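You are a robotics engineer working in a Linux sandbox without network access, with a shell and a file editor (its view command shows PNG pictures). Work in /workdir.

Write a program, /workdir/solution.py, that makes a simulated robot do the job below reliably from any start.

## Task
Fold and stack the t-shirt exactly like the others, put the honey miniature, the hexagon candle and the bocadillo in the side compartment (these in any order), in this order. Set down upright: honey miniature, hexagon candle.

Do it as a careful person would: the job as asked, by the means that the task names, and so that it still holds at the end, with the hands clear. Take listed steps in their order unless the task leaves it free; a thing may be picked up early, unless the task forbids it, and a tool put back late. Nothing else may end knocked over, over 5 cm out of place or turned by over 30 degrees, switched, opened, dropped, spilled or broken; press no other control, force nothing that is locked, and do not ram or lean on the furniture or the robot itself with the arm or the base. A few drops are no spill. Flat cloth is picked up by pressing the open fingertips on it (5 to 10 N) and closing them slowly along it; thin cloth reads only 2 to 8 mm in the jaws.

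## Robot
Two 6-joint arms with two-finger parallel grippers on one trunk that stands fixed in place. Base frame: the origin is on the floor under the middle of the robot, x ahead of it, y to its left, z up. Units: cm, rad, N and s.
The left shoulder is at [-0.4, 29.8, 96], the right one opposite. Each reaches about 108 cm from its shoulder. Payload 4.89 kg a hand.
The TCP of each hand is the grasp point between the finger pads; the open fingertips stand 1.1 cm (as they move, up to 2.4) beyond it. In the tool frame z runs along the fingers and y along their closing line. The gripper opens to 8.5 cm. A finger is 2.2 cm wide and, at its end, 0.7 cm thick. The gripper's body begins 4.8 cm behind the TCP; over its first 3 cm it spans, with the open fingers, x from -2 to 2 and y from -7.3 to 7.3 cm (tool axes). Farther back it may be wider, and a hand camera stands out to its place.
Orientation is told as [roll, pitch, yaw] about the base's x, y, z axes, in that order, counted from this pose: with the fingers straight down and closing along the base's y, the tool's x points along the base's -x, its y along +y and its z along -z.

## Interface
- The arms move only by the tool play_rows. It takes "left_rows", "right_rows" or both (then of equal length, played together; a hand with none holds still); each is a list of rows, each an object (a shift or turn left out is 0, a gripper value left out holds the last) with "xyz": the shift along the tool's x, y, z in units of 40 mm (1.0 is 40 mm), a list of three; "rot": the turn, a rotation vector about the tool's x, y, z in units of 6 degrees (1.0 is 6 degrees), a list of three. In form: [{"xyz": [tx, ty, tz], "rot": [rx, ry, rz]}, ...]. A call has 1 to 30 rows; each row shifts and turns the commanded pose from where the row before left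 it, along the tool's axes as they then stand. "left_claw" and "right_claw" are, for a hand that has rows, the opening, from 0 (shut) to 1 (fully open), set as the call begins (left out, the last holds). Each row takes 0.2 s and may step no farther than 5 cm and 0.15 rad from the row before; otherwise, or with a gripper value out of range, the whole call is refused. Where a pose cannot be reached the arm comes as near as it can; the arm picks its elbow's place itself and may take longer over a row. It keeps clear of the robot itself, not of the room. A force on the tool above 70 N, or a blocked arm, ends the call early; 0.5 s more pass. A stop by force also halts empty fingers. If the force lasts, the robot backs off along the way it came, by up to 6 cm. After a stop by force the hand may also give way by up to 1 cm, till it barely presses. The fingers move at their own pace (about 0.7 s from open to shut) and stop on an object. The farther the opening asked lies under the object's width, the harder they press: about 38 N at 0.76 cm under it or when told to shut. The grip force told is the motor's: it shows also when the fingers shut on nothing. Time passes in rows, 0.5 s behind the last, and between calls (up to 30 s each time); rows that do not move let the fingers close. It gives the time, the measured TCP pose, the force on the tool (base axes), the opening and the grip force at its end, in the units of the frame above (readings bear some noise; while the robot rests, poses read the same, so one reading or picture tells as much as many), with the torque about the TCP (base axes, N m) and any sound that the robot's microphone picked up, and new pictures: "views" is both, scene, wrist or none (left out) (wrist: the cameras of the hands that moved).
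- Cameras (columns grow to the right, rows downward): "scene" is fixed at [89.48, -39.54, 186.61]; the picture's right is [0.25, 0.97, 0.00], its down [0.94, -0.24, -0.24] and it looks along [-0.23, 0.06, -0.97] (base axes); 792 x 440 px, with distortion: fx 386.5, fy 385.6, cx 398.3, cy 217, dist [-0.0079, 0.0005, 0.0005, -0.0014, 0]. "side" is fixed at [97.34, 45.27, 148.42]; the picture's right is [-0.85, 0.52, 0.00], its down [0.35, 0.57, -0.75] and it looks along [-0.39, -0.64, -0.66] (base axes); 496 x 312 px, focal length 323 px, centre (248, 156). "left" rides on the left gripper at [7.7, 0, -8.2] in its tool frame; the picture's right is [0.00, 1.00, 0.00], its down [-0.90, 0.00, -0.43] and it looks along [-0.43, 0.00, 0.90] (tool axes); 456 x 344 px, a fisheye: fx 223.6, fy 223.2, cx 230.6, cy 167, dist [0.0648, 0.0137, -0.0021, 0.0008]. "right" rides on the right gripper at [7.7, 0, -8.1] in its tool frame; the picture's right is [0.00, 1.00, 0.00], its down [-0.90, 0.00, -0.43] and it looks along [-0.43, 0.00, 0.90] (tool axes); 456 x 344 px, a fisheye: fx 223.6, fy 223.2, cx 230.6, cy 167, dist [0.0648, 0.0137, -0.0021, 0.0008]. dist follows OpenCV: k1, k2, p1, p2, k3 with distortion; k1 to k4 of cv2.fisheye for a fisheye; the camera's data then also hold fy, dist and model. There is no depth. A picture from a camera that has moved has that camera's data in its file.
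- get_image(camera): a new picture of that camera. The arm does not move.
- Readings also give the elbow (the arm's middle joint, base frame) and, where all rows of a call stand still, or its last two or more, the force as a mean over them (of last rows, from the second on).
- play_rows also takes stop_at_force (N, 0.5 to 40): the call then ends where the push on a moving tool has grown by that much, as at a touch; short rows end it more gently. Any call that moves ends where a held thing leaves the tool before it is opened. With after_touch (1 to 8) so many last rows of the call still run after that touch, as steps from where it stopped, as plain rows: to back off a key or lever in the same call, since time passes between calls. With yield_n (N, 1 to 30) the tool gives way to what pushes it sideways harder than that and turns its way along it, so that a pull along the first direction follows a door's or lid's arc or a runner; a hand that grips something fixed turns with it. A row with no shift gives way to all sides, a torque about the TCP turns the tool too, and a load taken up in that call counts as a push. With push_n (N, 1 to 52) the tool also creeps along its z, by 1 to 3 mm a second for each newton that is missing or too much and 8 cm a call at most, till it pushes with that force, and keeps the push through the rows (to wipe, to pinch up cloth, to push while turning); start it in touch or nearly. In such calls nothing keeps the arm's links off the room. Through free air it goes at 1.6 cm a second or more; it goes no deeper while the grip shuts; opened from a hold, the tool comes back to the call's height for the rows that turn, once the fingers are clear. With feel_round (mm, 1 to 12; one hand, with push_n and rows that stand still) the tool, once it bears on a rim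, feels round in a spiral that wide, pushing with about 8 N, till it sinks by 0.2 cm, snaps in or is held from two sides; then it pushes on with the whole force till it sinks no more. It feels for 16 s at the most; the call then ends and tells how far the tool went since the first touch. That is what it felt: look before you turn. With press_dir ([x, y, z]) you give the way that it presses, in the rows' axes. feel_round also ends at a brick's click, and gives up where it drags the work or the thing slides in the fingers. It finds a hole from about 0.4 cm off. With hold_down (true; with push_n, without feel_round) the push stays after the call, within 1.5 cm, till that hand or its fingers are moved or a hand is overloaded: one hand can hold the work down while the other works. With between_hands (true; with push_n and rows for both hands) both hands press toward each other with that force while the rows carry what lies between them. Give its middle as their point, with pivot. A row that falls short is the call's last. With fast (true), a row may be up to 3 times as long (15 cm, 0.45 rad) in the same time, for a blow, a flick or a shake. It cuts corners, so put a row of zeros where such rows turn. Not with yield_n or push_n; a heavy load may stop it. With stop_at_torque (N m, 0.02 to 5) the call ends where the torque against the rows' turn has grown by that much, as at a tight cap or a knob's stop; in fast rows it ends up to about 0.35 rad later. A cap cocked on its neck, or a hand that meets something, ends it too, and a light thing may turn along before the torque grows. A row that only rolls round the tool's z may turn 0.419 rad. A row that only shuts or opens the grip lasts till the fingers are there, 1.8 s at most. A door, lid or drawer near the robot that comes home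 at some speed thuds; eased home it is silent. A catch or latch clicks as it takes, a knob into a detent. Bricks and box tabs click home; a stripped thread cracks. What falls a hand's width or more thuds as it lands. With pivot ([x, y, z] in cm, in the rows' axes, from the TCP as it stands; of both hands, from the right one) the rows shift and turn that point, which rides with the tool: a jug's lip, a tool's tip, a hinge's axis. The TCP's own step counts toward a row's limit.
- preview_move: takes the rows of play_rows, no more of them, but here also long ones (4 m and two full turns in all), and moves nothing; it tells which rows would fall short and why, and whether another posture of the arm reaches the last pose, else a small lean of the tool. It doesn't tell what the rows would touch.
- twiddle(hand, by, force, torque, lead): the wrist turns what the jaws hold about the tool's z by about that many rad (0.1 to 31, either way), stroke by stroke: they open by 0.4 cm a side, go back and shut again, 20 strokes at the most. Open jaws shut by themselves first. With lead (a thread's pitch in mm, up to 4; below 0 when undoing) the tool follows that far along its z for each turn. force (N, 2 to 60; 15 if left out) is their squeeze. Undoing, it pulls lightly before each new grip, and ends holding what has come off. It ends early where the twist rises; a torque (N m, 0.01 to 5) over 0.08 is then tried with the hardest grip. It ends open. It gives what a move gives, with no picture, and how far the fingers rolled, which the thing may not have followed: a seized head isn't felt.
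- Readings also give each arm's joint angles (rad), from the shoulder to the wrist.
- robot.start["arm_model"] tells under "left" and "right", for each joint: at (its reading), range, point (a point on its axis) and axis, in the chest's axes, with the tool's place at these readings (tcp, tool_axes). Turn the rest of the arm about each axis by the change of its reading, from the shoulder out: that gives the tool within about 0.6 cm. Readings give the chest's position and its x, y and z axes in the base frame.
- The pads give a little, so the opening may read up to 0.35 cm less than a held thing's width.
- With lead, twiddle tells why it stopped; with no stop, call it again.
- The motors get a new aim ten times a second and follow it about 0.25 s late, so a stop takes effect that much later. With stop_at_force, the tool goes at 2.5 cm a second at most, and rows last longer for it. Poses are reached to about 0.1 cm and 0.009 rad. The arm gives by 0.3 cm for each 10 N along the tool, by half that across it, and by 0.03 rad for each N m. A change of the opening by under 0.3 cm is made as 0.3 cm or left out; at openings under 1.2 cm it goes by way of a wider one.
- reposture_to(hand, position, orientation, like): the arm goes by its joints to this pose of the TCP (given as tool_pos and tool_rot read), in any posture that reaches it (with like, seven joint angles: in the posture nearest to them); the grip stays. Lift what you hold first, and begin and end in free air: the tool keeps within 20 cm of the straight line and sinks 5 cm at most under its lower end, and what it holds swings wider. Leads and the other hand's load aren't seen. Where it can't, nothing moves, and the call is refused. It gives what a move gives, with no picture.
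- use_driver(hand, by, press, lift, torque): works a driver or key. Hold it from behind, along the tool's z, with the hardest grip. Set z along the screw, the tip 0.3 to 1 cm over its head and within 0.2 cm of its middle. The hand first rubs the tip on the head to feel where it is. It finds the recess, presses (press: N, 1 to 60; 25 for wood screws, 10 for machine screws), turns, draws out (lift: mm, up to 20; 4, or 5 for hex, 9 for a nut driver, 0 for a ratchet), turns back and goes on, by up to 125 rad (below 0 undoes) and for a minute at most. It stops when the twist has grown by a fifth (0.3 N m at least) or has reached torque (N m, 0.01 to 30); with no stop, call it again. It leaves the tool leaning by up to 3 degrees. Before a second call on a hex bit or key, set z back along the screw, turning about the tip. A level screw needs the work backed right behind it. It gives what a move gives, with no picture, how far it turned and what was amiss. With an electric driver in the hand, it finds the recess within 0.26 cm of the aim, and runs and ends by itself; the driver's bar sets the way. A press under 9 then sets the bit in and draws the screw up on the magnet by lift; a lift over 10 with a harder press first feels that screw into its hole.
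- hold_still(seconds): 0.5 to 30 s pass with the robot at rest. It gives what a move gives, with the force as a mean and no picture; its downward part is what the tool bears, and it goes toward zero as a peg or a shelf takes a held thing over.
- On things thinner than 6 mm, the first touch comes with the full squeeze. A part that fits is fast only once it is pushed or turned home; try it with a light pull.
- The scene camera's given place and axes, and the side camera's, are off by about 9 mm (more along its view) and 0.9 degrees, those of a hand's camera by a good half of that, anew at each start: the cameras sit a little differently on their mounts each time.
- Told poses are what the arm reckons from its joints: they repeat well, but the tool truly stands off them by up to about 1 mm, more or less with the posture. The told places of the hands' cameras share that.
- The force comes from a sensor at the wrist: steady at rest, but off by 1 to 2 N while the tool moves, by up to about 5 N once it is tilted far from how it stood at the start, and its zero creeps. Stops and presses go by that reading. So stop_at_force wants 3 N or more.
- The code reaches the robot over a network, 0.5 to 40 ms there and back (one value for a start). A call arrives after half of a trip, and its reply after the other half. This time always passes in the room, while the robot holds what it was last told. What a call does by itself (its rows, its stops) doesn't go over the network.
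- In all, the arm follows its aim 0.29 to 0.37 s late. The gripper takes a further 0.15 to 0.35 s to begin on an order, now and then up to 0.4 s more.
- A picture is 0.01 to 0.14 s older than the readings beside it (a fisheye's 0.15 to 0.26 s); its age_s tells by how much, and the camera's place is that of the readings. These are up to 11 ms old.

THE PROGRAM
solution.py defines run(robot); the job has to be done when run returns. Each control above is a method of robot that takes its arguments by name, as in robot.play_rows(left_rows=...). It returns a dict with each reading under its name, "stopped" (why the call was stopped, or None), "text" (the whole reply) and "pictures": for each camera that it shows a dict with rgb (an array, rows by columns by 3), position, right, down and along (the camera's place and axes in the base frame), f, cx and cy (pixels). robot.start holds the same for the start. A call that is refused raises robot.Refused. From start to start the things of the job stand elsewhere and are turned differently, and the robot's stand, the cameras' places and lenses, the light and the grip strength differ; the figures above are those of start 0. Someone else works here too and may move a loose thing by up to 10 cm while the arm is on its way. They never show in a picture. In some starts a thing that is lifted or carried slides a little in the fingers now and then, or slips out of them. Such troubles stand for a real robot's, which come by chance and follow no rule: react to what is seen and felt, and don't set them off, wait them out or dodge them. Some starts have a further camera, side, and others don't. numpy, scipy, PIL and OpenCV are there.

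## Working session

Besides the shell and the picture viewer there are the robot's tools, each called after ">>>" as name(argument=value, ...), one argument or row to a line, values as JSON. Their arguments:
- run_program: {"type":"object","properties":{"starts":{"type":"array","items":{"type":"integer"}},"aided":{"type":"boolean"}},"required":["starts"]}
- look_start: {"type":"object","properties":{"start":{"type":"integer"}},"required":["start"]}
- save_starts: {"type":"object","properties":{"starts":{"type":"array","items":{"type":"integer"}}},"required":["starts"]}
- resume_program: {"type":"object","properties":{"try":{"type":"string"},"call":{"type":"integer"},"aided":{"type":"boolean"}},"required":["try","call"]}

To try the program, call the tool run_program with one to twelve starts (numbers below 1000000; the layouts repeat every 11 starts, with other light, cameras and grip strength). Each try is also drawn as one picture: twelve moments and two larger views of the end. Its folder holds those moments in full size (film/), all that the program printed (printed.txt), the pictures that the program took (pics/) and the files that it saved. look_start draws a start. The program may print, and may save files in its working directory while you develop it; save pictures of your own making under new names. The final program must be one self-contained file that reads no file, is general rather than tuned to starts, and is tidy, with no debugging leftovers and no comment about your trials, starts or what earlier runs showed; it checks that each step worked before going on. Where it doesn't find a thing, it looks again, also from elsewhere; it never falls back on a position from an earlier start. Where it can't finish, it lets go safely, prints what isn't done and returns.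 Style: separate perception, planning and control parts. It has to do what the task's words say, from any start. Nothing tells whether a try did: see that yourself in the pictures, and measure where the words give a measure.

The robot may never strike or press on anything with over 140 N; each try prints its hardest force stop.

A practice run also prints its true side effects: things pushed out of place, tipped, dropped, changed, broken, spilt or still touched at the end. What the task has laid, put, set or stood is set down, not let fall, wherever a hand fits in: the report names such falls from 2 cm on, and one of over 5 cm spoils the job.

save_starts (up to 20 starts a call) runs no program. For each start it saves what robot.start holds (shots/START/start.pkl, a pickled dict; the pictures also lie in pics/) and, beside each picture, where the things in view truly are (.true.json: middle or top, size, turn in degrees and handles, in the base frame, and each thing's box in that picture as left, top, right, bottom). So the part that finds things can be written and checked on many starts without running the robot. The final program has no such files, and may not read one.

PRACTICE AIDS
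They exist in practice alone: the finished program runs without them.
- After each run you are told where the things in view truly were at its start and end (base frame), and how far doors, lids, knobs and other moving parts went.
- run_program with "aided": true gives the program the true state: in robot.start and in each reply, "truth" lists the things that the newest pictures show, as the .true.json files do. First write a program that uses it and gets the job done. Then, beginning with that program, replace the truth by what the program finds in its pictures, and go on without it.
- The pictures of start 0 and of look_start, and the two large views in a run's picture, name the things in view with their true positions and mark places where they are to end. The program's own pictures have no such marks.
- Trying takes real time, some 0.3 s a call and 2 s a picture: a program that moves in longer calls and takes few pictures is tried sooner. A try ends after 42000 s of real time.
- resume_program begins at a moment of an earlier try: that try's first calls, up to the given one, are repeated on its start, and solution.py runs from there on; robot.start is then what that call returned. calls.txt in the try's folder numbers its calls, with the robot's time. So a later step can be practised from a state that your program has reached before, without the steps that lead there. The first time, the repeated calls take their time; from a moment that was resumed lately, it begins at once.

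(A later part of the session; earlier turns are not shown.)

```bash
cd /workdir/dev; cat exp12.py
```

```text
from mot import *
from site3 import *
from scipy.ndimage import map_coordinates, binary_fill_holes, distance_transform_edt as edt
FAST = dict(step=11, turn=0.35, smooth=2); EASY = dict(step=7, turn=0.25, smooth=5.5)
def yellow(rgb):
    g = np.log(cv2.GaussianBlur(rgb.astype(np.float32), (0, 0), 0.8) + 12); return 2*g[..., 1] - g[..., 0] - g[..., 2]
def plan(cam, img, F, box, z, res):
    P = F(np.stack(np.meshgrid(np.arange(box[0], box[1], 1/res), np.arange(box[2], box[3], 1/res), indexing='ij'), -1))
    uv = cam.project(np.concatenate([P, np.full(P.shape[:2] + (1,), z)], -1)).astype(np.float32)
    return cv2.remap(img, uv[..., 0], uv[..., 1], cv2.INTER_LINEAR)
def edge(x): return np.interp(np.abs(x), [0, 2.5, 5.1, 7, 10, 15, 20, 24.5], [43.2, 43.25, 44, 42.6, 41.3, 39.1, 35.4, 31.5])
def fit_collar(cam, F, z, at0=(0, 42), sigma=4.):
    """F: expected shirt frame"""
    box = (-35, 35, 15, 65); res = 5; Y = plan(cam, yellow(cam.rgb), F, box, z, res); t = np.percentile(Y, 90) - .2
    for _ in range(5): t = (np.median(Y[Y > t]) + np.percentile(Y[Y <= t], 70))/2
    m = binary_fill_holes(Y > t)
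    sd = (edt(~m) - edt(m))/res; xs = np.r_[np.arange(-13, 22.1, 1.), np.arange(-7, 7.1, .5)]; T = np.c_[xs, edge(xs) - 42]; I = np.c_[xs, edge(xs) - 44][:27:3]
    def cost(q):
        c, s = np.cos(q[:, 2:]), np.sin(q[:, 2:]); at = lambda P: map_coordinates(sd, [(q[:, :1] + c*P[:, 0] - s*P[:, 1] - box[0])*res, (q[:, 1:2] + s*P[:, 0] + c*P[:, 1] - box[2])*res], order=1, mode='nearest')
        return np.minimum(np.abs(at(T)), 1.2).mean(1) + np.clip(at(I) + .5, 0, 3).mean(1) + 0.04*((q[:, 0] - at0[0])**2 + 0.4*(q[:, 1] - at0[1])**2)/sigma**2 + 0.4*q[:, 2]**2
    q = np.stack(np.meshgrid(np.arange(-12, 12.1, .5), np.arange(30, 54, .5), np.arange(-.6, .61, .04)), -1).reshape(-1, 3); q = q[cost(q).argmin()]
    q = q + np.stack(np.meshgrid(*[np.arange(-4, 5)*k for k in (.12, .12, .01)]), -1).reshape(-1, 3); c = cost(q); q = q[c.argmin()]
    o = F(q[:2]); ey = np.array([-np.sin(q[2]), np.cos(q[2])]) @ F.M; G = Frame(o - 42*ey, az(ey)); G.M[0] *= np.sign(G.M[0] @ F.M[0])
    return G, c.min(), q
def low(P, w): t = np.hypot(*P[4:]); return 1.1*np.sin(t) - retreat(w)*np.cos(t)
def grip(h, xy, z, heading, w, lean=0., play=1.3):
    r = radial(h, xy); best = None
    for dv in np.arange(-play, play + .01, .1):
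        yaw = r + wrap(heading + dv - r)
        for t in np.arange(-.6, .61, .1):
            c = dv**2 + 2*(t - lean)**2
            if best and c >= best[0]: continue
            P = pose(xy, z, yaw, t); P[2] += low(P, w); a, b = arm(h, P), arm(h, P + UP*4)
            if min(a[0], b[0]) > 1 and abs(a[1]) < 2.8: best = c, P
    return best[1] if best else reach_pose(h, xy, z, r)
class X(Bot):
    TZ = 74.4
    def both(s, w, n=1): return s.play(left_rows=[{}]*n, right_rows=[{}]*n, left_claw=w/8.5, right_claw=w/8.5)
    def park(s, h): return pose(BASE[h][:2] + 50*hd(0.15*SIDE[h] - (0.35 if h == 'right' else 0)), 112, 0)
    def view(s, tag, c, F, h='right', z=112, **k):
        a = radial(h, c); r = min(np.linalg.norm(c - BASE[h][:2]) - 8, 74); o = OTHER[h]
        s.go({h: pose(BASE[h][:2] + r*hd(a), z, a), o: pose(c + 42*unit(BASE[o][:2] + [30, 20*SIDE[o]] - c), 105, radial(o, c), .3)}, left_claw=1, right_claw=1, **FAST)
        s.go({h: s.cmd[h]}); return s.pic(h, tag, frame=(F.o, F.a), **k)
    def pinch2(s, way, w, high=12, need=4., again=None):
        way = dict(way)
        for attempt in range(3):
            claws = {h + '_claw': w/8.5 for h in way}
            if attempt == 0: s.go({h: P + UP*high for h, P in way.items()}, {h: P + UP*2 for h, P in way.items()}, **claws, **FAST)
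            else: s.go({h: s.cmd[h] + UP*2 for h in way}); s.go({h: P + UP*2 for h, P in way.items()}, {'n': 3}, **claws)
            f0 = {h: s.force(h)[2] for h in way}; s.go(way)
            for i in range(4):
                f = {h: s.force(h)[2] - f0[h] for h in way}; s.say('   press', *[f'{h[0]} {s.at(h)[2] - low(s.cmd[h], w):.2f} {f[h]:.1f}' for h in way])
                if min(f.values()) > need - 1: break
                s.go({h: s.cmd[h] - UP*np.clip((need + 2 - f[h])*.05, 0, .3) for h in way})
            s.play(**{h + '_rows': [{}] for h in way}, **{h + '_claw': 0 for h in way}); s.log('  shut')
            way = {h: P + (again[h] if again else 0) for h, P in way.items() if s.width(h) < .08}
            if not way: return True
        return False
    def stretch(s, most, by=1.2, limit=1.3):
        e = np.r_[unit(s.cmd['left'][:3] - s.cmd['right'][:3]), 0, 0, 0]; f0 = s.force('right') - s.force('left'); n = 0
        while n < most:
            s.go({h: s.cmd[h] + e*SIDE[h]*by/2 for h in HANDS}); n += by; f = (s.force('right') - s.force('left') - f0) @ e[:3]/2
            s.say('   stretch', round(s.span(), 1), round(f, 2))
            if f > limit: break
    def span(s): return np.linalg.norm(s.cmd['left'][:3] - s.cmd['right'][:3])
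    def others(s, tag):
        s.pic('scene', tag)
        if 'side' in s.r.start['pictures']: s.pic('side', tag)
    def where(s, tag, F, z):
        k = s.shirt(); s.say('  ==', tag, *np.c_[F.local(k), k[:, 2] - z], 'top', round(s.truth['yellow t-shirt']['top_z'] - z, 1)); return k

def gifts(b, T, d):
    h = 'right'; comp = b.truth['side compartment']; bc = d['board'].mean(0); b.move('left', pose((35, 62), 112, .3), **FAST)
    def look(tag):
        a = radial(h, bc); b.move(h, pose(bc - 3*hd(a), 102, a), claw=8.5, **FAST); b.go({h: b.cmd[h]}); b.pic(h, tag, frame=(bc - 22*T.M[1], T.a))
    look('gifts'); along = np.radians(b.truth['gift board']['yaw']); cx = T.local(np.array(comp['top']))
    names = sorted(('honey miniature', 'hexagon candle', 'bocadillo'), key=lambda n: -T.local(np.array(b.truth[n]['centre']))[0])
    for name, y in zip(names, (-8.3, 0, 8.3)):
      for attempt in range(2):
        t = b.truth[name]; b.say(t); c = np.array(t['centre']); H = t['size'][2]; yaw = np.radians(t['yaw']); foot = t['foot_top_z'][0]
        if t['tilt'] > 20: break
        if name[0] == 'b': head, w = yaw, 3.4
        elif name[1] == 'e': head, w = along + wrap(6*(yaw - along))/6, 3.6
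        else: head, w = along, 4.2
        r = radial(h, c); head = r + wrap(2*(head - r))/2; up = max(0.4, H - 3.4)
        P = pose(c, foot + up - retreat(w), head); b.move(h, P + UP*12, P + UP*4, P, claw=w + 2.5, **FAST); b.claw(h, w - .45); b.say('   grip', b.width(h), b.last['right_grip_force'])
        xy = T(cx + [0, y]); r = radial(h, xy); Q = pose(xy, 75.1 + up - retreat(w), r + wrap(2*(T.a - r))/2); M = Q + UP*3.9; M[:2] = T(cx + [0, 18]); P[2] = M[2]
        if not b.move(h, P, M, Q + UP*3.9, Q + UP*0.8, step=4, turn=.3, smooth=2):
            b.log('  slip', [h]); b.move(h, b.cmd[h] + UP*10, claw=8.5); look('slip'); continue
        b.move(h, Q - UP*0.6, step=.3, stop_at_force=3); b.say('   down', round(b.at(h)[2] - Q[2], 2))
        b.claw(h, w + 1.2); b.move(h, Q + UP*12, step=8); break
    xy = T(cx); a = radial(h, xy); b.move(h, pose(xy - 3*hd(a), 108, a), claw=8.5, **FAST); b.pic(h, 'end', frame=(T((0, -22)), T.a))

H = dict(xs=13.5, ws=3, deep=1.7, roll=.1, ul=.9, off=3.5, la=10.2, lean=1., over=3, wa=4.5, hem=9., hd=0, p1=5., p2=-8.6, u0=9, tl=19, air=1.75, uo=1.2)
V = [dict(H), dict(H, hd=1), dict(H, xs=14.5, air=1.57), dict(H, xs=14.5, hd=1), dict(H, xs=15.5, hd=1, air=1.57), dict(H, wa=5.5), dict(H, hd=1, air=1.57), dict(H, xs=15.5, u0=10.5),
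     dict(H, hd=1, wa=5.5, u0=10.5), dict(H, u0=7.5, air=1.57), dict(H, xs=14.5, hd=1, wa=3.8, over=4.5), dict(H, hd=1, lean=1.1, over=1.5, hem=8)]
STARTS = [22, 23, 25, 26, 27, 28, 29, 30, 31, 32, 33, 38]

def run(robot, s):
    b = X(robot); v = V[STARTS.index(s)]; b.say(v); TZ = b.TZ; top = 79.2
    d = pickle.load(open('/workdir/dev/layouts.pkl', 'rb'))[s % 11]; F = up_site(d, v['xs'])[0]
    b.others('start'); cen = np.array(b.truth['yellow t-shirt']['centre'][:2]); hp = d['hamper'].mean(0)
    b.view('pile', hp, Frame(hp, 3.93)); pile = b.truth['folded yellow t-shirt']
    T = Frame(pile['centre'], np.radians(pile['yaw']) + np.pi/2)
    if (d['board'].mean(0) - T.o) @ T.M[1] < 0: T = Frame(T.o, T.a + np.pi)
    b.say('pile', T.o, np.degrees(T.a), 'site', F((0, 41)), np.degrees(F.a))
    try: fold(b, v, d, F, T, cen, TZ, top); gifts(b, T, d)
    except Stop as e: b.say('STOP', e); b.both(6); b.go({h: b.cmd[h] + UP*max(0, 105 - b.cmd[h][2]) for h in HANDS})
    b.log('end')
class Stop(Exception): pass
def flat(v): return np.r_[v, 0, 0, 0, 0]
def fold(b, v, d, F, T, cen, TZ, top):
    TV = Frame(T((0, -22)), T.a); G = Frame(F.o, F.a - PHI)
    S = pose([74, -27], 155, .3, 1.25, radial('right', (74, -27))); aL = radial('left', S)*1.1; h = 'right'
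    a = radial(h, cen); b.go({'left': pose(S[:2] - 40*hd(aL), 112, aL, 1.05), h: pose(BASE[h][:2] + 74*hd(a), 112, a)}, **FAST); b.pic(h, 'heap', frame=(cen - 22*hd(a), a)); k = b.shirt()
    A = grip(h, k[3, :2], TZ, radial(h, k[3]), 4, play=.4); b.pinch2({h: A}, 4, 14, 3, {h: np.r_[unit(cen - k[3, :2])*.7, 0, 0, 0, 0]})
    b.move(h, A + UP*20, S - UP*15, S, **EASY); b.log('hung'); z = 106
    for attempt in range(3):
        for da in (.25, -.45):
            P = pose(S[:2] + [2, 0] - 20*hd(aL + da), z, aL + da, 1.05); b.go({'left': P}, {'left': P, 'n': 2}, left_claw=1, **FAST); b.pic('left', 'hang', hand=S); k = b.shirt(); b.say('  hang', *(k - S[:3]))
        off = k[2, :2] - k[1, :2]; a = max(aL + np.arange(-.5, .51, .1), key=lambda a: (off @ hd(a) > 3.5)*3 + abs(off @ hd(a + np.pi/2)) + off @ hd(a) - abs(a - aL))
        P = pose(k[1, :2] + hd(a)*2.2, k[1, 2] + 1.3 + .5*attempt - 2.2*np.cos(v['air']), a, v['air'])
        b.move('left', P - flat(hd(a)*9) - UP*4.5, P - UP*4, P, claw=8.5, step=5, turn=.3, smooth=2); b.pic('left', 'jaws'); b.say('  jaws', b.shirt()[1] - P[:3]); b.claw('left', 0); b.log('air grasp')
        if b.width('left') > .08: break
        b.move('left', P - UP*4, P - flat(hd(a)*14) - UP*4, claw=8.5)
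    else:
        b.move(h, pose(cen, 100, 0, .5), pose(cen, 80, 0, .5), **EASY); raise Stop('air')
    # diagonal
    def hold(h, xy, z, t): a = radial(h, xy) - SIDE[h]*0.5; return pose(xy, z, a, t)
    (R, L) = turned(np.array([(-23, 33), (15, 2)]) + (.4, 1.1), PHI); y1 = (R[1] + L[1])/2; tilt = np.radians(5); c, sn = np.cos(tilt), np.sin(tilt); xm = (R[0] + L[0])/2; drag = 4
    m0 = (b.cmd['left'][:3] + b.cmd['right'][:3])/2; m1 = np.r_[G((xm, y1 + 25 + drag)), 111]; ways = []
    for u, ang in ((.3, -50), (.65, -20), (1, 5)):
        e = np.r_[G.M[0]*np.cos(np.radians(ang)), np.sin(np.radians(ang))]; m = m0 + (m1 - m0)*u
        ways.append({h: hold(h, m + SIDE[h]*e*22.5, (m + SIDE[h]*e*22.5)[2], 1.1 - .2*u) for h in HANDS})
    b.go(*ways, **EASY); b.log('level'); b.stretch(9, 1.5); b.others('diag'); b.where('diag', G, TZ); half = b.span()/2 - .3
    floor = {h: 6.5 if outside(d['hamper'], G(p)) < 7 else 3 for h, p in (('left', L), ('right', R))}
    two = lambda y, z, t: {h: hold(h, G((xm + SIDE[h]*half*c, y + (R[1] - y1)*-SIDE[h]*(z < 8))), TZ + max(z + SIDE[h]*half*sn, floor[h]), t) for h in HANDS}
    b.go(two(y1 + 25 + drag, 27, .75), two(y1 + 18 + drag, 19, .7), two(y1 + 4, 8.1, .6), two(y1, 3, .55), step=3.5, smooth=2); b.log('laid'); b.both(4)
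    b.go({h: b.cmd[h] - np.r_[axes(b.cmd[h])[:, 2]*5, 0, 0, 0] + UP*9 for h in HANDS}, step=8)
    cam = b.view('laid', F((0, 36)), F); k = b.where('laid', F, TZ); q0 = fit_collar(cam, F, 74.8)[2]; F, c, q = fit_collar(cam, F, 74.8, F.local(k[4]) - [0, .7], 1.); b.say('collar', round(c, 2), q[:2], round(q[2], 2), 'free', q0[:2], 'hem0', F.local(k[0]))
    pickle.dump((F.o, F.a), open('fit.pk', 'wb'))
    # shoulders
    w, deep = v['ws'], v['deep']; xs = {}
    for h in HANDS:
        ok = [x for x in v['xs'] + np.array([0, -.5, .5, -1, 1, -1.5, 1.5, -2, -2.5, -3]) if outside(d['hamper'], F((SIDE[h]*x, edge(x) - deep))) > 2.8 and np.linalg.norm(F((SIDE[h]*x, edge(x))) - BASE[h][:2]) < 103]
        if not ok: raise Stop('hamper')
        xs[h] = ok[0]
    ye = {h: float(edge(xs[h])) for h in HANDS}; Lh = np.mean(list(ye.values())) - deep + .8
    way = {h: grip(h, F((SIDE[h]*xs[h], ye[h] - deep + w/2)), TZ + .05, az(-SIDE[h]*F.M[0]), w, .1) for h in HANDS}; dev = {h: wrap(way[h][3] - az(-SIDE[h]*F.M[0])) for h in HANDS}; b.say('way', xs, *[way[h][3:] for h in HANDS], 'dev', *dev.values())
    for h in HANDS: way[h][4:] -= F.M[1]*v['roll']; way[h][2] += v['roll']*w/2
    if not b.pinch2(way, w, again={h: np.r_[-F.M[1]*.4, 0, 0, 0, 0] for h in HANDS}) or max(b.width(h) for h in HANDS) > .9: raise Stop('shoulders')
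    half = (xs['left'] + xs['right'])/2; x0 = v['off'] - v['la']; xm = x0 + (xs['left'] - xs['right'])/2; dy = {h: ye[h] - deep + .8 - Lh for h in HANDS}
    def sh(y, z, lean=0.):
        out = {}
        for h in HANDS:
            xy = T((xm + SIDE[h]*half, y + dy[h]*(z < 6))); r = radial(h, xy); yaw = r + wrap(az(-SIDE[h]*T.M[0]) + dev[h]*.7 - r)
            out[h] = np.r_[xy, top + z + dy[h]*(z >= 6), yaw, -SIDE[h]*T.M[0]*(.25 + max(0, z - 15)/100) - T.M[1]*lean]
        return out
    ul = v['ul']; y0 = v['hem'] + 5*v['hd']
    b.go({h: b.cmd[h] + UP*24 + flat(-F.M[1]*10) for h in HANDS}, {h: b.cmd[h] + UP*42 + flat(-F.M[1]*10) for h in HANDS}, sh(y0 - 7.5, Lh + 8), sh(y0, Lh + 4.5), **EASY); b.log('over pile')
    b.stretch(3, 1., .9); half = b.span()/2 - .2
    b.others('sh'); k = b.where('sh', T, top)
    fold_y = (10.7 + v['hem'] - 41)/2; up = Lh - (v['hem'] - fold_y) - .8; yend = 10.7 - (44 - Lh) + .6
    b.go(sh(y0, Lh + .5), *[sh(v['hem'] - 17, Lh - 9.2)]*v['hd'], sh(fold_y - v['uo'], up), step=3.2, smooth=1.5); b.others('u'); b.where('u', T, top)
    b.go(sh(fold_y + up*.5, up*.68, ul*.5), sh(yend - 2, 4, ul), sh(yend, 1.6 + max(ul - .6, 0), ul), step=2.6, turn=.2, smooth=1.5); b.log('half laid'); b.others('v'); b.both(2.5)
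    b.go({h: b.cmd[h] + np.r_[T.M[1]*3*ul, 2, 0, 0, 0] for h in HANDS}, {h: b.cmd[h] + np.r_[T.M[1]*4*ul, 12, 0, 0, 0] for h in HANDS}, step=6)
    def outline(): b.say(*[T.local(np.array(c)) for c in b.truth['yellow t-shirt']['corners']], [round(c[2] - top, 1) for c in b.truth['yellow t-shirt']['corners']], b.truth['yellow t-shirt'].get('lies_open'))
    b.view('half', T((x0, 0)), TV); b.where('half', T, top); outline()
    # line A
    w, lean = v['wa'], v['lean']; ys = {'right': v['p1'], 'left': v['p2']}
    way = {h: grip(h, T((v['off'], ys[h])), top + .2, T.a + (h == 'right')*np.pi, w, .4, .3) for h in HANDS}
    if not b.pinch2(way, w, need=5, again={h: np.r_[SIDE[h]*T.M[1]*.7, 0, 0, 0, 0] for h in HANDS}): raise Stop('line')
    def za(u, z, lean=0.): return {h: np.r_[T((u, ys[h])), top + z, way[h][3], way[h][4:]*(1 - lean*.5) - T.M[0]*lean] for h in HANDS}
    tl = v['tl'] - (w - 4.5)/2; hang = 33.4 - (w - 4.5)/2
    b.go(za(v['off'] - 3, 12), za(v['u0'] - 3, hang + 1.5), za(v['u0'], hang + 1.5), step=4.5, smooth=4); b.log('line A'); s0 = b.span(); b.stretch(2.4, .8, 1.); ys = {h: ys[h] - SIDE[h]*(b.span() - s0 - .3)/2 for h in HANDS}; b.others('a'); b.where('a', T, top)
    b.go(za(v['u0'], hang - 1), za(-9.45 - v['over'], tl, .2*lean), step=3.2, smooth=1.5); b.others('z'); b.where('z', T, top)
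    uend = 10.2 - w/2*min(1, np.sin(lean)*1.15)
    b.go(za(-9.45 + tl*.48, tl*.7, lean*.6), za(uend - 2, 4.6, lean), za(uend, 2.2, lean), step=2.6, turn=.2, smooth=1.5); b.log('z laid'); b.say(*[b.cmd[h][3:] for h in HANDS]); b.others('y'); b.both(2.2)
    b.go({h: b.cmd[h] - np.r_[axes(b.cmd[h])[:, 2]*4, 0, 0, 0] for h in HANDS}, {h: b.cmd[h] - np.r_[axes(b.cmd[h])[:, 2]*5, 0, 0, 0] + UP*10 for h in HANDS}, step=5)
    b.view('done', T.o, TV); b.where('done', T, top); outline(); b.others('done')
    for x in (7.3, -7):
        pat = {h: grip(h, T((x, y)), top + 1.1, T.a + (h == 'right')*np.pi, 0, .4, .3) for h, y in (('right', 6), ('left', -8.5))}
        b.go({h: P + UP*7 for h, P in pat.items()}, left_claw=3/8.5, right_claw=3/8.5, **FAST); b.go(pat, step=3); b.log('pat'); b.go({h: P + UP*7 for h, P in pat.items()}); b.pic('scene'); b.where('pat', T, top)
    b.view('done2', T.o, TV); b.where('done2', T, top); outline(); b.others('done2')
    a = radial('left', T.o); b.move('left', pose(T.o - 22*hd(a), 92, a, .85), **FAST); b.go({'left': b.cmd['left']}); b.pic('left', 'oblique'); b.move('left', b.cmd['left'] + UP*20, **FAST)
```

>>> run_program(
  starts=[44,45,134,47,48,49,50,51,52,53,54,145],
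  aided=true,
)

```text
start 44: the program ran to its end; ended at 40 s after 45 calls; force stops 0; side effects: none; picture: runs/013_start44/film.png
truly, at the start (base frame, cm): yellow t-shirt middle [86.6, -64.5, 77.7], its own corners (two of the hem, then the upper outer ends) [[89.2, -62.2, 74.7], [85.8, -63.0, 74.6], [76.7, -61.2, 74.6], [94.3, -71.0, 75.0]], the middle of its top edge [84.5, -68.8, 74.7], 20% lying open; honey miniature middle [53.6, -21.0, 78.1], turned -67.0 degrees; side compartment top [58.3, 8.3, 75.1], turned 142.0 degrees; hexagon candle middle [56.5, -27.7, 77.8], turned -67.0 degrees; bocadillo middle [59.6, -34.9, 76.6], turned -67.0 degrees; folded yellow t-shirt middle [72.1, -2.6, 78.2], turned 142.0 degrees; folded yellow t-shirt middle [72.2, -3.3, 76.1], turned 141.0 degrees; gift hamper middle [68.3, 0.4, 76.3], turned 142.0 degrees; gift board middle [56.7, -28.1, 74.9], turned -67.0 degrees
truly, at the end (base frame, cm): yellow t-shirt middle [86.6, -64.5, 77.7], its own corners (two of the hem, then the upper outer ends) [[89.2, -62.2, 74.7], [85.8, -63.0, 74.6], [76.7, -61.2, 74.6], [94.3, -71.0, 75.0]], the middle of its top edge [84.5, -68.8, 74.7], 20% lying open; honey miniature middle [53.6, -21.0, 78.1], turned -67.0 degrees; side compartment top [58.3, 8.3, 75.1], turned 142.0 degrees; hexagon candle middle [56.5, -27.7, 77.8], turned -67.0 degrees; bocadillo middle [59.6, -34.9, 76.6], turned -67.0 degrees

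start 45: the program ran to its end; ended at 37 s after 45 calls; force stops 0; side effects: none; picture: runs/013_start45/film.png
truly, at the start (base frame, cm): yellow t-shirt middle [95.2, -68.1, 77.7], its own corners (two of the hem, then the upper outer ends) [[97.3, -65.3, 74.7], [94.1, -66.7, 74.6], [84.8, -66.6, 74.6], [103.9, -73.1, 75.0]], the middle of its top edge [93.8, -72.6, 74.7], 19% lying open; honey miniature middle [57.5, -40.2, 78.1], turned 137.0 degrees; side compartment top [54.6, 1.3, 75.1], turned 120.0 degrees; hexagon candle middle [52.1, -35.3, 77.8], turned 137.0 degrees; bocadillo middle [46.3, -29.9, 76.6], turned 137.0 degrees; folded yellow t-shirt middle [63.5, -13.9, 78.2], turned 121.0 degrees; gift hamper middle [61.1, -9.7, 76.3], turned 120.0 degrees; folded yellow t-shirt middle [63.2, -13.7, 76.1], turned 120.0 degrees; gift board middle [51.8, -34.9, 74.9], turned 137.0 degrees
truly, at the end (base frame, cm): yellow t-shirt middle [95.2, -68.1, 77.7], its own corners (two of the hem, then the upper outer ends) [[97.3, -65.3, 74.7], [94.1, -66.7, 74.6], [84.8, -66.6, 74.6], [103.9, -73.1, 75.0]], the middle of its top edge [93.8, -72.6, 74.7], 19% lying open; honey miniature middle [57.5, -40.2, 78.1], turned 137.0 degrees; side compartment top [54.6, 1.3, 75.1], turned 120.0 degrees; hexagon candle middle [52.1, -35.3, 77.8], turned 137.0 degrees; bocadillo middle [46.3, -29.9, 76.6], turned 137.0 degrees

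start 134: the program ran to its end; ended at 40 s after 46 calls; force stops 0; side effects: none; picture: runs/013_start134/film.png
truly, at the start (base frame, cm): yellow t-shirt middle [77.2, -4.7, 77.7], its own corners (two of the hem, then the upper outer ends) [[80.7, -4.3, 74.7], [77.5, -3.0, 74.6], [71.2, 3.8, 74.6], [79.7, -14.6, 75.0]], the middle of its top edge [73.0, -6.9, 74.7], 19% lying open; honey miniature middle [73.7, 45.1, 78.1], turned 86.0 degrees; side compartment top [97.6, 70.1, 75.1], turned 86.0 degrees; hexagon candle middle [74.2, 52.4, 77.8], turned 86.0 degrees; bocadillo middle [74.7, 60.3, 76.6], turned 86.0 degrees; gift board middle [74.2, 52.9, 74.9], turned 86.0 degrees
truly, at the end (base frame, cm): yellow t-shirt middle [77.2, -4.7, 77.7], its own corners (two of the hem, then the upper outer ends) [[80.7, -4.3, 74.7], [77.5, -3.0, 74.6], [71.2, 3.8, 74.6], [79.7, -14.6, 75.0]], the middle of its top edge [73.0, -6.9, 74.7], 19% lying open; honey miniature middle [73.7, 45.1, 78.1], turned 86.0 degrees; side compartment top [97.6, 70.1, 75.1], turned 86.0 degrees; hexagon candle middle [74.2, 52.4, 77.8], turned 86.0 degrees; bocadillo middle [74.7, 60.3, 76.6], turned 86.0 degrees

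start 47: the program ran to its end; ended at 40 s after 45 calls; force stops 0; side effects: none; picture: runs/013_start47/film.png
truly, at the start (base frame, cm): yellow t-shirt middle [82.4, -68.9, 77.7], its own corners (two of the hem, then the upper outer ends) [[84.9, -66.4, 74.7], [81.6, -67.3, 74.6], [72.4, -65.7, 74.6], [90.3, -75.2, 75.0]], the middle of its top edge [80.4, -73.2, 74.7], 19% lying open; honey miniature middle [43.4, -29.7, 78.1], turned -45.0 degrees; side compartment top [46.5, 2.8, 75.1], turned 145.0 degrees; hexagon candle middle [48.6, -34.9, 77.8], turned -45.0 degrees; bocadillo middle [54.2, -40.4, 76.6], turned -45.0 degrees; folded yellow t-shirt middle [61.0, -7.1, 78.2], turned 146.0 degrees; folded yellow t-shirt middle [61.2, -7.8, 76.1], turned 145.0 degrees; gift hamper middle [57.0, -4.4, 76.3], turned 145.0 degrees; gift board middle [49.0, -35.2, 74.9], turned -45.0 degrees
truly, at the end (base frame, cm): yellow t-shirt middle [82.4, -68.9, 77.7], its own corners (two of the hem, then the upper outer ends) [[84.9, -66.4, 74.7], [81.6, -67.3, 74.6], [72.4, -65.7, 74.6], [90.3, -75.2, 75.0]], the middle of its top edge [80.4, -73.2, 74.7], 19% lying open; honey miniature middle [43.4, -29.7, 78.1], turned -45.0 degrees; side compartment top [46.5, 2.8, 75.1], turned 145.0 degrees; hexagon candle middle [48.6, -34.9, 77.8], turned -45.0 degrees; bocadillo middle [54.2, -40.4, 76.6], turned -45.0 degrees

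start 48: the program ran to its end; ended at 38 s after 45 calls; force stops 0; side effects: none; picture: runs/013_start48/film.png
truly, at the start (base frame, cm): yellow t-shirt middle [89.9, -82.7, 77.7], its own corners (two of the hem, then the upper outer ends) [[92.7, -80.4, 74.7], [89.2, -81.1, 74.6], [80.2, -78.8, 74.6], [97.3, -89.6, 75.0]], the middle of its top edge [87.6, -86.8, 74.7], 19% lying open; honey miniature middle [51.3, -40.7, 78.1], turned 156.0 degrees; side compartment top [44.4, -5.0, 75.1], turned 142.0 degrees; hexagon candle middle [44.6, -37.7, 77.8], turned 156.0 degrees; bocadillo middle [37.4, -34.5, 76.6], turned 156.0 degrees; folded yellow t-shirt middle [58.4, -15.7, 78.2], turned 143.0 degrees; gift hamper middle [54.5, -12.8, 76.3], turned 142.0 degrees; folded yellow t-shirt middle [58.5, -16.5, 76.1], turned 142.0 degrees; gift board middle [44.1, -37.5, 74.9], turned 156.0 degrees
truly, at the end (base frame, cm): yellow t-shirt middle [89.9, -82.7, 77.7], its own corners (two of the hem, then the upper outer ends) [[92.7, -80.4, 74.7], [89.2, -81.1, 74.6], [80.2, -78.8, 74.6], [97.3, -89.6, 75.0]], the middle of its top edge [87.6, -86.8, 74.7], 19% lying open; honey miniature middle [51.3, -40.7, 78.1], turned 156.0 degrees; side compartment top [44.4, -5.0, 75.1], turned 142.0 degrees; hexagon candle middle [44.6, -37.7, 77.8], turned 156.0 degrees; bocadillo middle [37.4, -34.5, 76.6], turned 156.0 degrees

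start 49: the program ran to its end; ended at 41 s after 45 calls; force stops 0; side effects: none; picture: runs/013_start49/film.png
truly, at the start (base frame, cm): yellow t-shirt middle [91.8, -69.5, 77.7], its own corners (two of the hem, then the upper outer ends) [[94.5, -67.2, 74.7], [91.0, -67.9, 74.6], [82.0, -65.8, 74.6], [99.3, -76.2, 75.0]], the middle of its top edge [89.6, -73.7, 74.7], 19% lying open; honey miniature middle [49.8, -36.1, 78.1], turned 140.0 degrees; side compartment top [47.2, -3.6, 75.1], turned 150.0 degrees; hexagon candle middle [44.2, -31.5, 77.8], turned 140.0 degrees; bocadillo middle [38.1, -26.4, 76.6], turned 140.0 degrees; folded yellow t-shirt middle [62.5, -12.3, 78.2], turned 150.0 degrees; gift hamper middle [58.3, -10.0, 76.3], turned 150.0 degrees; folded yellow t-shirt middle [62.6, -12.9, 76.1], turned 150.0 degrees; gift board middle [43.8, -31.2, 74.9], turned 140.0 degrees
truly, at the end (base frame, cm): yellow t-shirt middle [91.8, -69.5, 77.7], its own corners (two of the hem, then the upper outer ends) [[94.5, -67.2, 74.7], [91.0, -67.9, 74.6], [82.0, -65.8, 74.6], [99.3, -76.2, 75.0]], the middle of its top edge [89.6, -73.7, 74.7], 19% lying open; honey miniature middle [49.8, -36.1, 78.1], turned 140.0 degrees; side compartment top [47.2, -3.6, 75.1], turned 150.0 degrees; hexagon candle middle [44.2, -31.5, 77.8], turned 140.0 degrees; bocadillo middle [38.1, -26.4, 76.6], turned 140.0 degrees

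start 50: the program ran to its end; ended at 38 s after 45 calls; force stops 0; side effects: none; picture: runs/013_start50/film.png
truly, at the start (base frame, cm): yellow t-shirt middle [95.2, -59.2, 77.7], its own corners (two of the hem, then the upper outer ends) [[98.2, -57.3, 74.7], [94.7, -57.5, 74.6], [86.1, -54.0, 74.6], [101.6, -67.0, 75.0]], the middle of its top edge [92.4, -63.0, 74.7], 19% lying open; honey miniature middle [54.6, -25.8, 78.1], turned 144.0 degrees; side compartment top [54.7, 8.9, 75.1], turned 125.0 degrees; hexagon candle middle [48.7, -21.5, 77.8], turned 144.0 degrees; bocadillo middle [42.4, -16.8, 76.6], turned 144.0 degrees; folded yellow t-shirt middle [64.8, -5.6, 78.2], turned 125.0 degrees; gift hamper middle [62.0, -1.6, 76.3], turned 125.0 degrees; folded yellow t-shirt middle [64.2, -5.2, 76.1], turned 124.0 degrees; gift board middle [48.3, -21.2, 74.9], turned 144.0 degrees
truly, at the end (base frame, cm): yellow t-shirt middle [95.2, -59.2, 77.7], its own corners (two of the hem, then the upper outer ends) [[98.2, -57.3, 74.7], [94.7, -57.5, 74.6], [86.1, -54.0, 74.6], [101.6, -67.0, 75.0]], the middle of its top edge [92.4, -63.0, 74.7], 19% lying open; honey miniature middle [54.6, -25.8, 78.1], turned 144.0 degrees; side compartment top [54.7, 8.9, 75.1], turned 125.0 degrees; hexagon candle middle [48.7, -21.5, 77.8], turned 144.0 degrees; bocadillo middle [42.4, -16.8, 76.6], turned 144.0 degrees

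start 51: the program ran to its end; ended at 42 s after 45 calls; force stops 0; side effects: none; picture: runs/013_start51/film.png
truly, at the start (base frame, cm): yellow t-shirt middle [91.1, -76.6, 77.7], its own corners (two of the hem, then the upper outer ends) [[93.5, -74.0, 74.7], [90.2, -75.1, 74.6], [81.0, -74.0, 74.6], [99.3, -82.4, 75.0]], the middle of its top edge [89.4, -81.0, 74.7], 19% lying open; honey miniature middle [43.1, -30.6, 78.1], turned -46.0 degrees; side compartment top [60.2, -2.5, 75.1], turned 113.0 degrees; hexagon candle middle [48.3, -35.8, 77.8], turned -46.0 degrees; bocadillo middle [53.8, -41.5, 76.6], turned -46.0 degrees; gift board middle [48.6, -36.2, 74.9], turned -46.0 degrees; folded yellow t-shirt middle [67.0, -18.8, 78.2], turned 113.0 degrees; gift hamper middle [65.2, -14.4, 76.3], turned 113.0 degrees; folded yellow t-shirt middle [67.1, -19.0, 76.1], turned 112.0 degrees
truly, at the end (base frame, cm): yellow t-shirt middle [91.1, -76.6, 77.7], its own corners (two of the hem, then the upper outer ends) [[93.5, -74.0, 74.7], [90.2, -75.1, 74.6], [81.0, -74.0, 74.6], [99.3, -82.4, 75.0]], the middle of its top edge [89.4, -81.0, 74.7], 19% lying open; honey miniature middle [43.1, -30.6, 78.1], turned -46.0 degrees; side compartment top [60.2, -2.5, 75.1], turned 113.0 degrees; hexagon candle middle [48.3, -35.8, 77.8], turned -46.0 degrees; bocadillo middle [53.8, -41.5, 76.6], turned -46.0 degrees

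start 52: the program ran to its end; ended at 39 s after 45 calls; force stops 0; side effects: none; picture: runs/013_start52/film.png
truly, at the start (base frame, cm): yellow t-shirt middle [88.8, -81.0, 77.7], its own corners (two of the hem, then the upper outer ends) [[89.8, -77.6, 74.7], [87.3, -80.1, 74.6], [78.6, -83.3, 74.6], [98.8, -82.4, 75.0]], the middle of its top edge [89.3, -85.7, 74.7], 19% lying open; honey miniature middle [38.6, -35.8, 78.1], turned 117.0 degrees; side compartment top [56.9, -7.0, 75.1], turned 124.0 degrees; hexagon candle middle [35.3, -29.3, 77.8], turned 117.0 degrees; bocadillo middle [31.7, -22.3, 76.6], turned 117.0 degrees; gift hamper middle [64.0, -17.7, 76.3], turned 124.0 degrees; folded yellow t-shirt middle [66.7, -21.7, 78.2], turned 124.0 degrees; folded yellow t-shirt middle [66.1, -21.4, 76.1], turned 123.0 degrees; gift board middle [35.1, -28.9, 74.9], turned 117.0 degrees
truly, at the end (base frame, cm): yellow t-shirt middle [88.8, -81.0, 77.7], its own corners (two of the hem, then the upper outer ends) [[89.8, -77.6, 74.7], [87.3, -80.1, 74.6], [78.6, -83.3, 74.6], [98.8, -82.4, 75.0]], the middle of its top edge [89.3, -85.7, 74.7], 19% lying open; honey miniature middle [38.6, -35.8, 78.1], turned 117.0 degrees; side compartment top [56.9, -7.0, 75.1], turned 124.0 degrees; hexagon candle middle [35.3, -29.3, 77.8], turned 117.0 degrees; bocadillo middle [31.7, -22.3, 76.6], turned 117.0 degrees

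start 53: the program ran to its end; ended at 40 s after 45 calls; force stops 0; side effects: none; picture: runs/013_start53/film.png
truly, at the start (base frame, cm): yellow t-shirt middle [86.4, -62.8, 77.7], its own corners (two of the hem, then the upper outer ends) [[89.0, -60.5, 74.7], [85.6, -61.2, 74.6], [76.5, -59.2, 74.6], [93.9, -69.5, 75.0]], the middle of its top edge [84.2, -67.0, 74.7], 20% lying open; honey miniature middle [59.5, -38.9, 78.1], turned 135.0 degrees; side compartment top [52.8, -1.6, 75.1], turned 141.0 degrees; hexagon candle middle [54.3, -33.8, 77.8], turned 135.0 degrees; bocadillo middle [48.7, -28.2, 76.6], turned 135.0 degrees; folded yellow t-shirt middle [66.5, -12.7, 78.2], turned 141.0 degrees; gift hamper middle [62.7, -9.7, 76.3], turned 141.0 degrees; folded yellow t-shirt middle [66.5, -13.4, 76.1], turned 140.0 degrees; gift board middle [54.0, -33.4, 74.9], turned 135.0 degrees
truly, at the end (base frame, cm): yellow t-shirt middle [86.4, -62.8, 77.7], its own corners (two of the hem, then the upper outer ends) [[89.0, -60.5, 74.7], [85.6, -61.2, 74.6], [76.5, -59.2, 74.6], [93.9, -69.5, 75.0]], the middle of its top edge [84.2, -67.0, 74.7], 20% lying open; honey miniature middle [59.5, -38.9, 78.1], turned 135.0 degrees; side compartment top [52.8, -1.6, 75.1], turned 141.0 degrees; hexagon candle middle [54.3, -33.8, 77.8], turned 135.0 degrees; bocadillo middle [48.7, -28.2, 76.6], turned 135.0 degrees

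start 54: the program ran to its end; ended at 40 s after 45 calls; force stops 0; side effects: none; picture: runs/013_start54/film.png
truly, at the start (base frame, cm): yellow t-shirt middle [96.4, -67.9, 77.7], its own corners (two of the hem, then the upper outer ends) [[99.4, -66.0, 74.7], [95.9, -66.2, 74.6], [87.3, -62.8, 74.6], [102.9, -75.6, 75.0]], the middle of its top edge [93.6, -71.7, 74.7], 20% lying open; honey miniature middle [45.2, -28.2, 78.1], turned -14.0 degrees; side compartment top [66.3, 3.9, 75.1], turned 129.0 degrees; hexagon candle middle [52.3, -29.9, 77.8], turned -14.0 degrees; bocadillo middle [60.0, -31.8, 76.6], turned -14.0 degrees; gift board middle [52.8, -30.1, 74.9], turned -14.0 degrees; gift hamper middle [74.3, -6.2, 76.3], turned 129.0 degrees; folded yellow t-shirt middle [77.4, -9.9, 78.2], turned 129.0 degrees; folded yellow t-shirt middle [76.8, -9.7, 76.1], turned 128.0 degrees
truly, at the end (base frame, cm): yellow t-shirt middle [96.4, -67.9, 77.7], its own corners (two of the hem, then the upper outer ends) [[99.4, -66.0, 74.7], [95.9, -66.2, 74.6], [87.3, -62.8, 74.6], [102.9, -75.6, 75.0]], the middle of its top edge [93.6, -71.7, 74.7], 20% lying open; honey miniature middle [45.2, -28.2, 78.1], turned -14.0 degrees; side compartment top [66.3, 3.9, 75.1], turned 129.0 degrees; hexagon candle middle [52.3, -29.9, 77.8], turned -14.0 degrees; bocadillo middle [60.0, -31.8, 76.6], turned -14.0 degrees

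start 145: the program ran to its end; ended at 44 s after 46 calls; force stops 0; side effects: none; picture: runs/013_start145/film.png
truly, at the start (base frame, cm): yellow t-shirt middle [77.2, -4.7, 77.7], its own corners (two of the hem, then the upper outer ends) [[80.7, -4.3, 74.7], [77.5, -3.0, 74.6], [71.2, 3.8, 74.6], [79.7, -14.6, 75.0]], the middle of its top edge [73.0, -6.9, 74.7], 19% lying open; honey miniature middle [73.7, 45.1, 78.1], turned 86.0 degrees; side compartment top [97.6, 70.1, 75.1], turned 86.0 degrees; hexagon candle middle [74.2, 52.4, 77.8], turned 86.0 degrees; bocadillo middle [74.7, 60.3, 76.6], turned 86.0 degrees
truly, at the end (base frame, cm): yellow t-shirt middle [77.2, -4.7, 77.7], its own corners (two of the hem, then the upper outer ends) [[80.7, -4.3, 74.7], [77.5, -3.0, 74.6], [71.2, 3.8, 74.6], [79.7, -14.6, 75.0]], the middle of its top edge [73.0, -6.9, 74.7], 19% lying open; honey miniature middle [73.7, 45.1, 78.1], turned 86.0 degrees; side compartment top [97.6, 70.1, 75.1], turned 86.0 degrees; hexagon candle middle [74.2, 52.4, 77.8], turned 86.0 degrees; bocadillo middle [74.7, 60.3, 76.6], turned 86.0 degrees
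```

```bash
cd /workdir/dev; cat raw.py mont.py crop.py sheet.py fake.py t19.py; ls ../runs/013_start44; cat ../runs/013_start44/log.txt; cat ../runs/013_start134/log.txt
```

```text
#!/usr/bin/env python3
"""raw.py out cols scale files..."""
import sys
from mot import *; from mont import *
k=float(sys.argv[3]); ims=[label(cv2.resize(np.ascontiguousarray(pickle.load(open(f,'rb'))['pic']['rgb'][...,::-1]),None,fx=k,fy=k,interpolation=cv2.INTER_CUBIC if k>1 else cv2.INTER_AREA),f.split('start')[-1][:-4]) for f in sys.argv[4:]]
cv2.imwrite(f'/workdir/v/{sys.argv[1]}.png',grid(ims,int(sys.argv[2])))
#!/usr/bin/env python3
"""mont.py out cols height files... (pkl or png)"""
import sys, pickle, cv2, numpy as np, os
def load(f):
    if f.endswith('.pkl'): return np.ascontiguousarray(pickle.load(open(f,'rb'))['pic']['rgb'][...,::-1])
    return cv2.imread(f)
def grid(ims, cols, H=None):
    if H: ims=[cv2.resize(i,(int(i.shape[1]*H/i.shape[0]),H),interpolation=cv2.INTER_CUBIC if H>i.shape[0] else cv2.INTER_AREA) for i in ims]
    h=max(i.shape[0] for i in ims)
    ims=[np.pad(i,((0,h-i.shape[0]),(0,2),(0,0))) for i in ims]
    rows=[np.hstack(ims[i:i+cols]) for i in range(0,len(ims),cols)]
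    w=max(r.shape[1] for r in rows)
    return np.vstack([np.pad(r,((0,2),(0,w-r.shape[1]),(0,0))) for r in rows])
def label(im,t):
    cv2.putText(im,t,(4,14),0,0.5,(0,0,0),3); cv2.putText(im,t,(4,14),0,0.5,(255,255,255),1); return im
if __name__=='__main__':
    out,cols,H=sys.argv[1],int(sys.argv[2]),int(sys.argv[3]); ims=[]
    for f in sys.argv[4:]:
        i=load(f); i=cv2.resize(i,(int(i.shape[1]*H/i.shape[0]),H),interpolation=cv2.INTER_CUBIC if H>i.shape[0] else cv2.INTER_AREA)
        ims.append(label(i,f.split('start')[-1].rsplit('.',1)[0]))
    cv2.imwrite(out,grid(ims,cols))
#!/usr/bin/env python3
"""crop.py out cols size_cm files... : crops round the shirt's true centre"""
import sys
from mot import *; from mont import *
ims=[]
for f in sys.argv[4:]:
    d=pickle.load(open(f,'rb')); C=Cam(d['pic']); t=[t for t in d['truth'] or [] if t['name']=='yellow t-shirt']
    c=np.array(t[0]['centre']) if t else (np.array(d['state']['left_tool_pos'])+d['state']['right_tool_pos'])/2-[0,0,15]
    uv=C.project(c); r=float(sys.argv[3])/2*C.fx/np.linalg.norm(c-C.pos); N=int(os.environ.get('N',400)); k=N/2/r
    im=cv2.warpAffine(np.ascontiguousarray(C.rgb[...,::-1]),np.array([[k,0,N/2-k*uv[0]],[0,k,N/2-k*uv[1]]]),(N,N),flags=cv2.INTER_CUBIC)
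    ims.append(label(im,f.split('start')[-1][:-4]))
cv2.imwrite(f'/workdir/v/{sys.argv[1]}.png',grid(ims,int(sys.argv[2])))
#!/usr/bin/env python3
"""sheet.py run out px/cm tags(regex) starts... : ortho views in the shirt frame, one row a start"""
import sys, glob, re
from mot import *; from mont import *; from site_ import Frame
def plan_view(d, res, box=(-30, 30, -8, 52), z=75.2):
    F = Frame(*d['frame']); C = Cam(d['pic']); xs = np.arange(box[0], box[1], 1/res); ys = np.arange(box[3], box[2], -1/res)
    P = F(np.stack(np.meshgrid(xs, ys), -1)); uv = C.project(np.concatenate([P, np.full(P.shape[:2] + (1,), z)], -1)).astype(np.float32)
    return np.ascontiguousarray(cv2.remap(C.rgb, uv[..., 0], uv[..., 1], cv2.INTER_CUBIC)[..., ::-1])
if __name__ == '__main__':
    run, out, res, tags = sys.argv[1], sys.argv[2], float(sys.argv[3]), sys.argv[4]; rows = []
    box = eval(os.environ.get('BOX', '(-30,30,-8,52)'))
    for s in sys.argv[5:]:
        ims = []
        for f in sorted(glob.glob(f'/workdir/runs/{run}_start{s}/[0-9]*.pkl')):
            t = os.path.basename(f)[2:].rsplit('_', 1)[0]; d = pickle.load(open(f, 'rb'))
            if re.fullmatch(tags, t) and 'frame' in d: ims.append(label(plan_view(d, res, box, 80.5 if t in ('done', 'half') else 75.2), f'{s} {t}'))
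        if ims: rows.append(grid(ims, 99))
    cv2.imwrite(f'/workdir/v/{out}.png', grid(rows, int(os.environ.get('COLS', 1))))
"""kinematic stand-in robot to catch errors before a slow run"""
import pickle, json, sys, os, numpy as np
from mot import *
class Refused(Exception): pass
class Fake:
    Refused = Refused
    def __init__(s, n):
        s.start = pickle.load(open(f'/workdir/shots/{n}/start.pkl', 'rb')); s.st = dict(s.start)
        s.start['truth'] = s.truth = [t for c in ('scene', 'side') for t in json.load(open(f'/workdir/shots/{n}/pics/000_{c}.true.json'))['things']]
        s.P = {h: (np.array(s.st[h+'_tool_pos']), Rot.from_euler('xyz', s.st[h+'_tool_rot']).as_matrix() @ R0) for h in HANDS}
    def reply(s):
        for h in HANDS: s.st[h+'_tool_pos'] = s.P[h][0]; s.st[h+'_tool_rot'] = Rot.from_matrix(s.P[h][1] @ R0).as_euler('xyz')
        return dict(s.st, truth=s.truth)
    def play_rows(s, **k):
        s.st['text'] = ''; s.st['stopped'] = None; m = 3 if k.get('fast') else 1
        for h in HANDS:
            if h+'_claw' in k: s.st[h+'_width'] = max(0.2, k[h+'_claw']*8.5); assert 0 <= k[h+'_claw'] <= 1
            rows = k.get(h+'_rows', []); assert len(rows) <= 30
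            for r in rows:
                p, R = s.P[h]; d = np.array(r.get('xyz', [0, 0, 0]))*4; w = np.array(r.get('rot', [0, 0, 0]))*np.radians(6)
                assert np.linalg.norm(d) <= 5*m and np.linalg.norm(w) <= .15*m, (d, w)
                s.P[h] = p + R @ d, R @ Rot.from_rotvec(w).as_matrix()
                P = from_tcp(s.P[h][0], Rot.from_matrix(s.P[h][1] @ R0).as_euler('xyz'), 0); a = arm(h, P)
                if a[0] < 0 or abs(a[1]) > 3 or a[2] < 83: print('   REACH', h, P, np.round(a, 1).tolist())
                if 'stop_at_force' in k and P[2] <= 74.5: s.st['stopped'] = 'force'; break
        s.st['clock'] += 0.5 + 0.2*max(len(k.get(h+'_rows', [])) for h in HANDS)
        return s.reply()
    def get_image(s, camera): return s.reply()
import os, exp, fake
os.makedirs('/tmp/f', exist_ok=True); os.chdir('/tmp/f')
for s in range(11):
    r=fake.Fake(s); r.truth.append(dict(name='folded yellow t-shirt',centre=[96.3,52.6,78.2],yaw=86)) if s%11==2 else 0
    try: exp.run(r,s); print(s,round(r.st['clock']))
    except KeyError as e: print(s,e)
00survey_scene.pkl
01survey_left.pkl
02survey_right.pkl
03pile_right.pkl
04cal_right.pkl
05cal_right.pkl
06cal_right.pkl
07cal_right.pkl
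08cal_right.pkl
09board_right.pkl
10gift_right.pkl
11gift_right.pkl
12gift_right.pkl
13board_right.pkl
14heap_right.pkl
15tip_right.pkl
calls.txt
film
film.png
log.txt
pics
printed.txt
solution.py
#45 [39.6s r86] end L[34.9 62. ] z112.02 F[ 0.1 -0.2 -0.2] w8.53 R[ 93.9 -70.9] z92.00 F[-0.6  0.3  1. ] w8.53 
#46 [39.8s r93] end L[35.  62.1] z112.04 F[ 0.1 -0.8  0.1] w8.51 R[ 79.5 -14.7] z91.97 F[ 0.4  0.2 -0.1] w8.51 
```

```bash
cd /workdir/dev; python raw.py a 3 0.75 ../runs/013_start{44,45,134,47,48,49,50,51,52,53,54,145}/00survey_scene.pkl; python raw.py b 6 0.68 ../runs/013_start{44,45,134,47,48,49,50,51,52,53,54,145}/0[12]survey_*t.pkl
```

```text
(no output)
```

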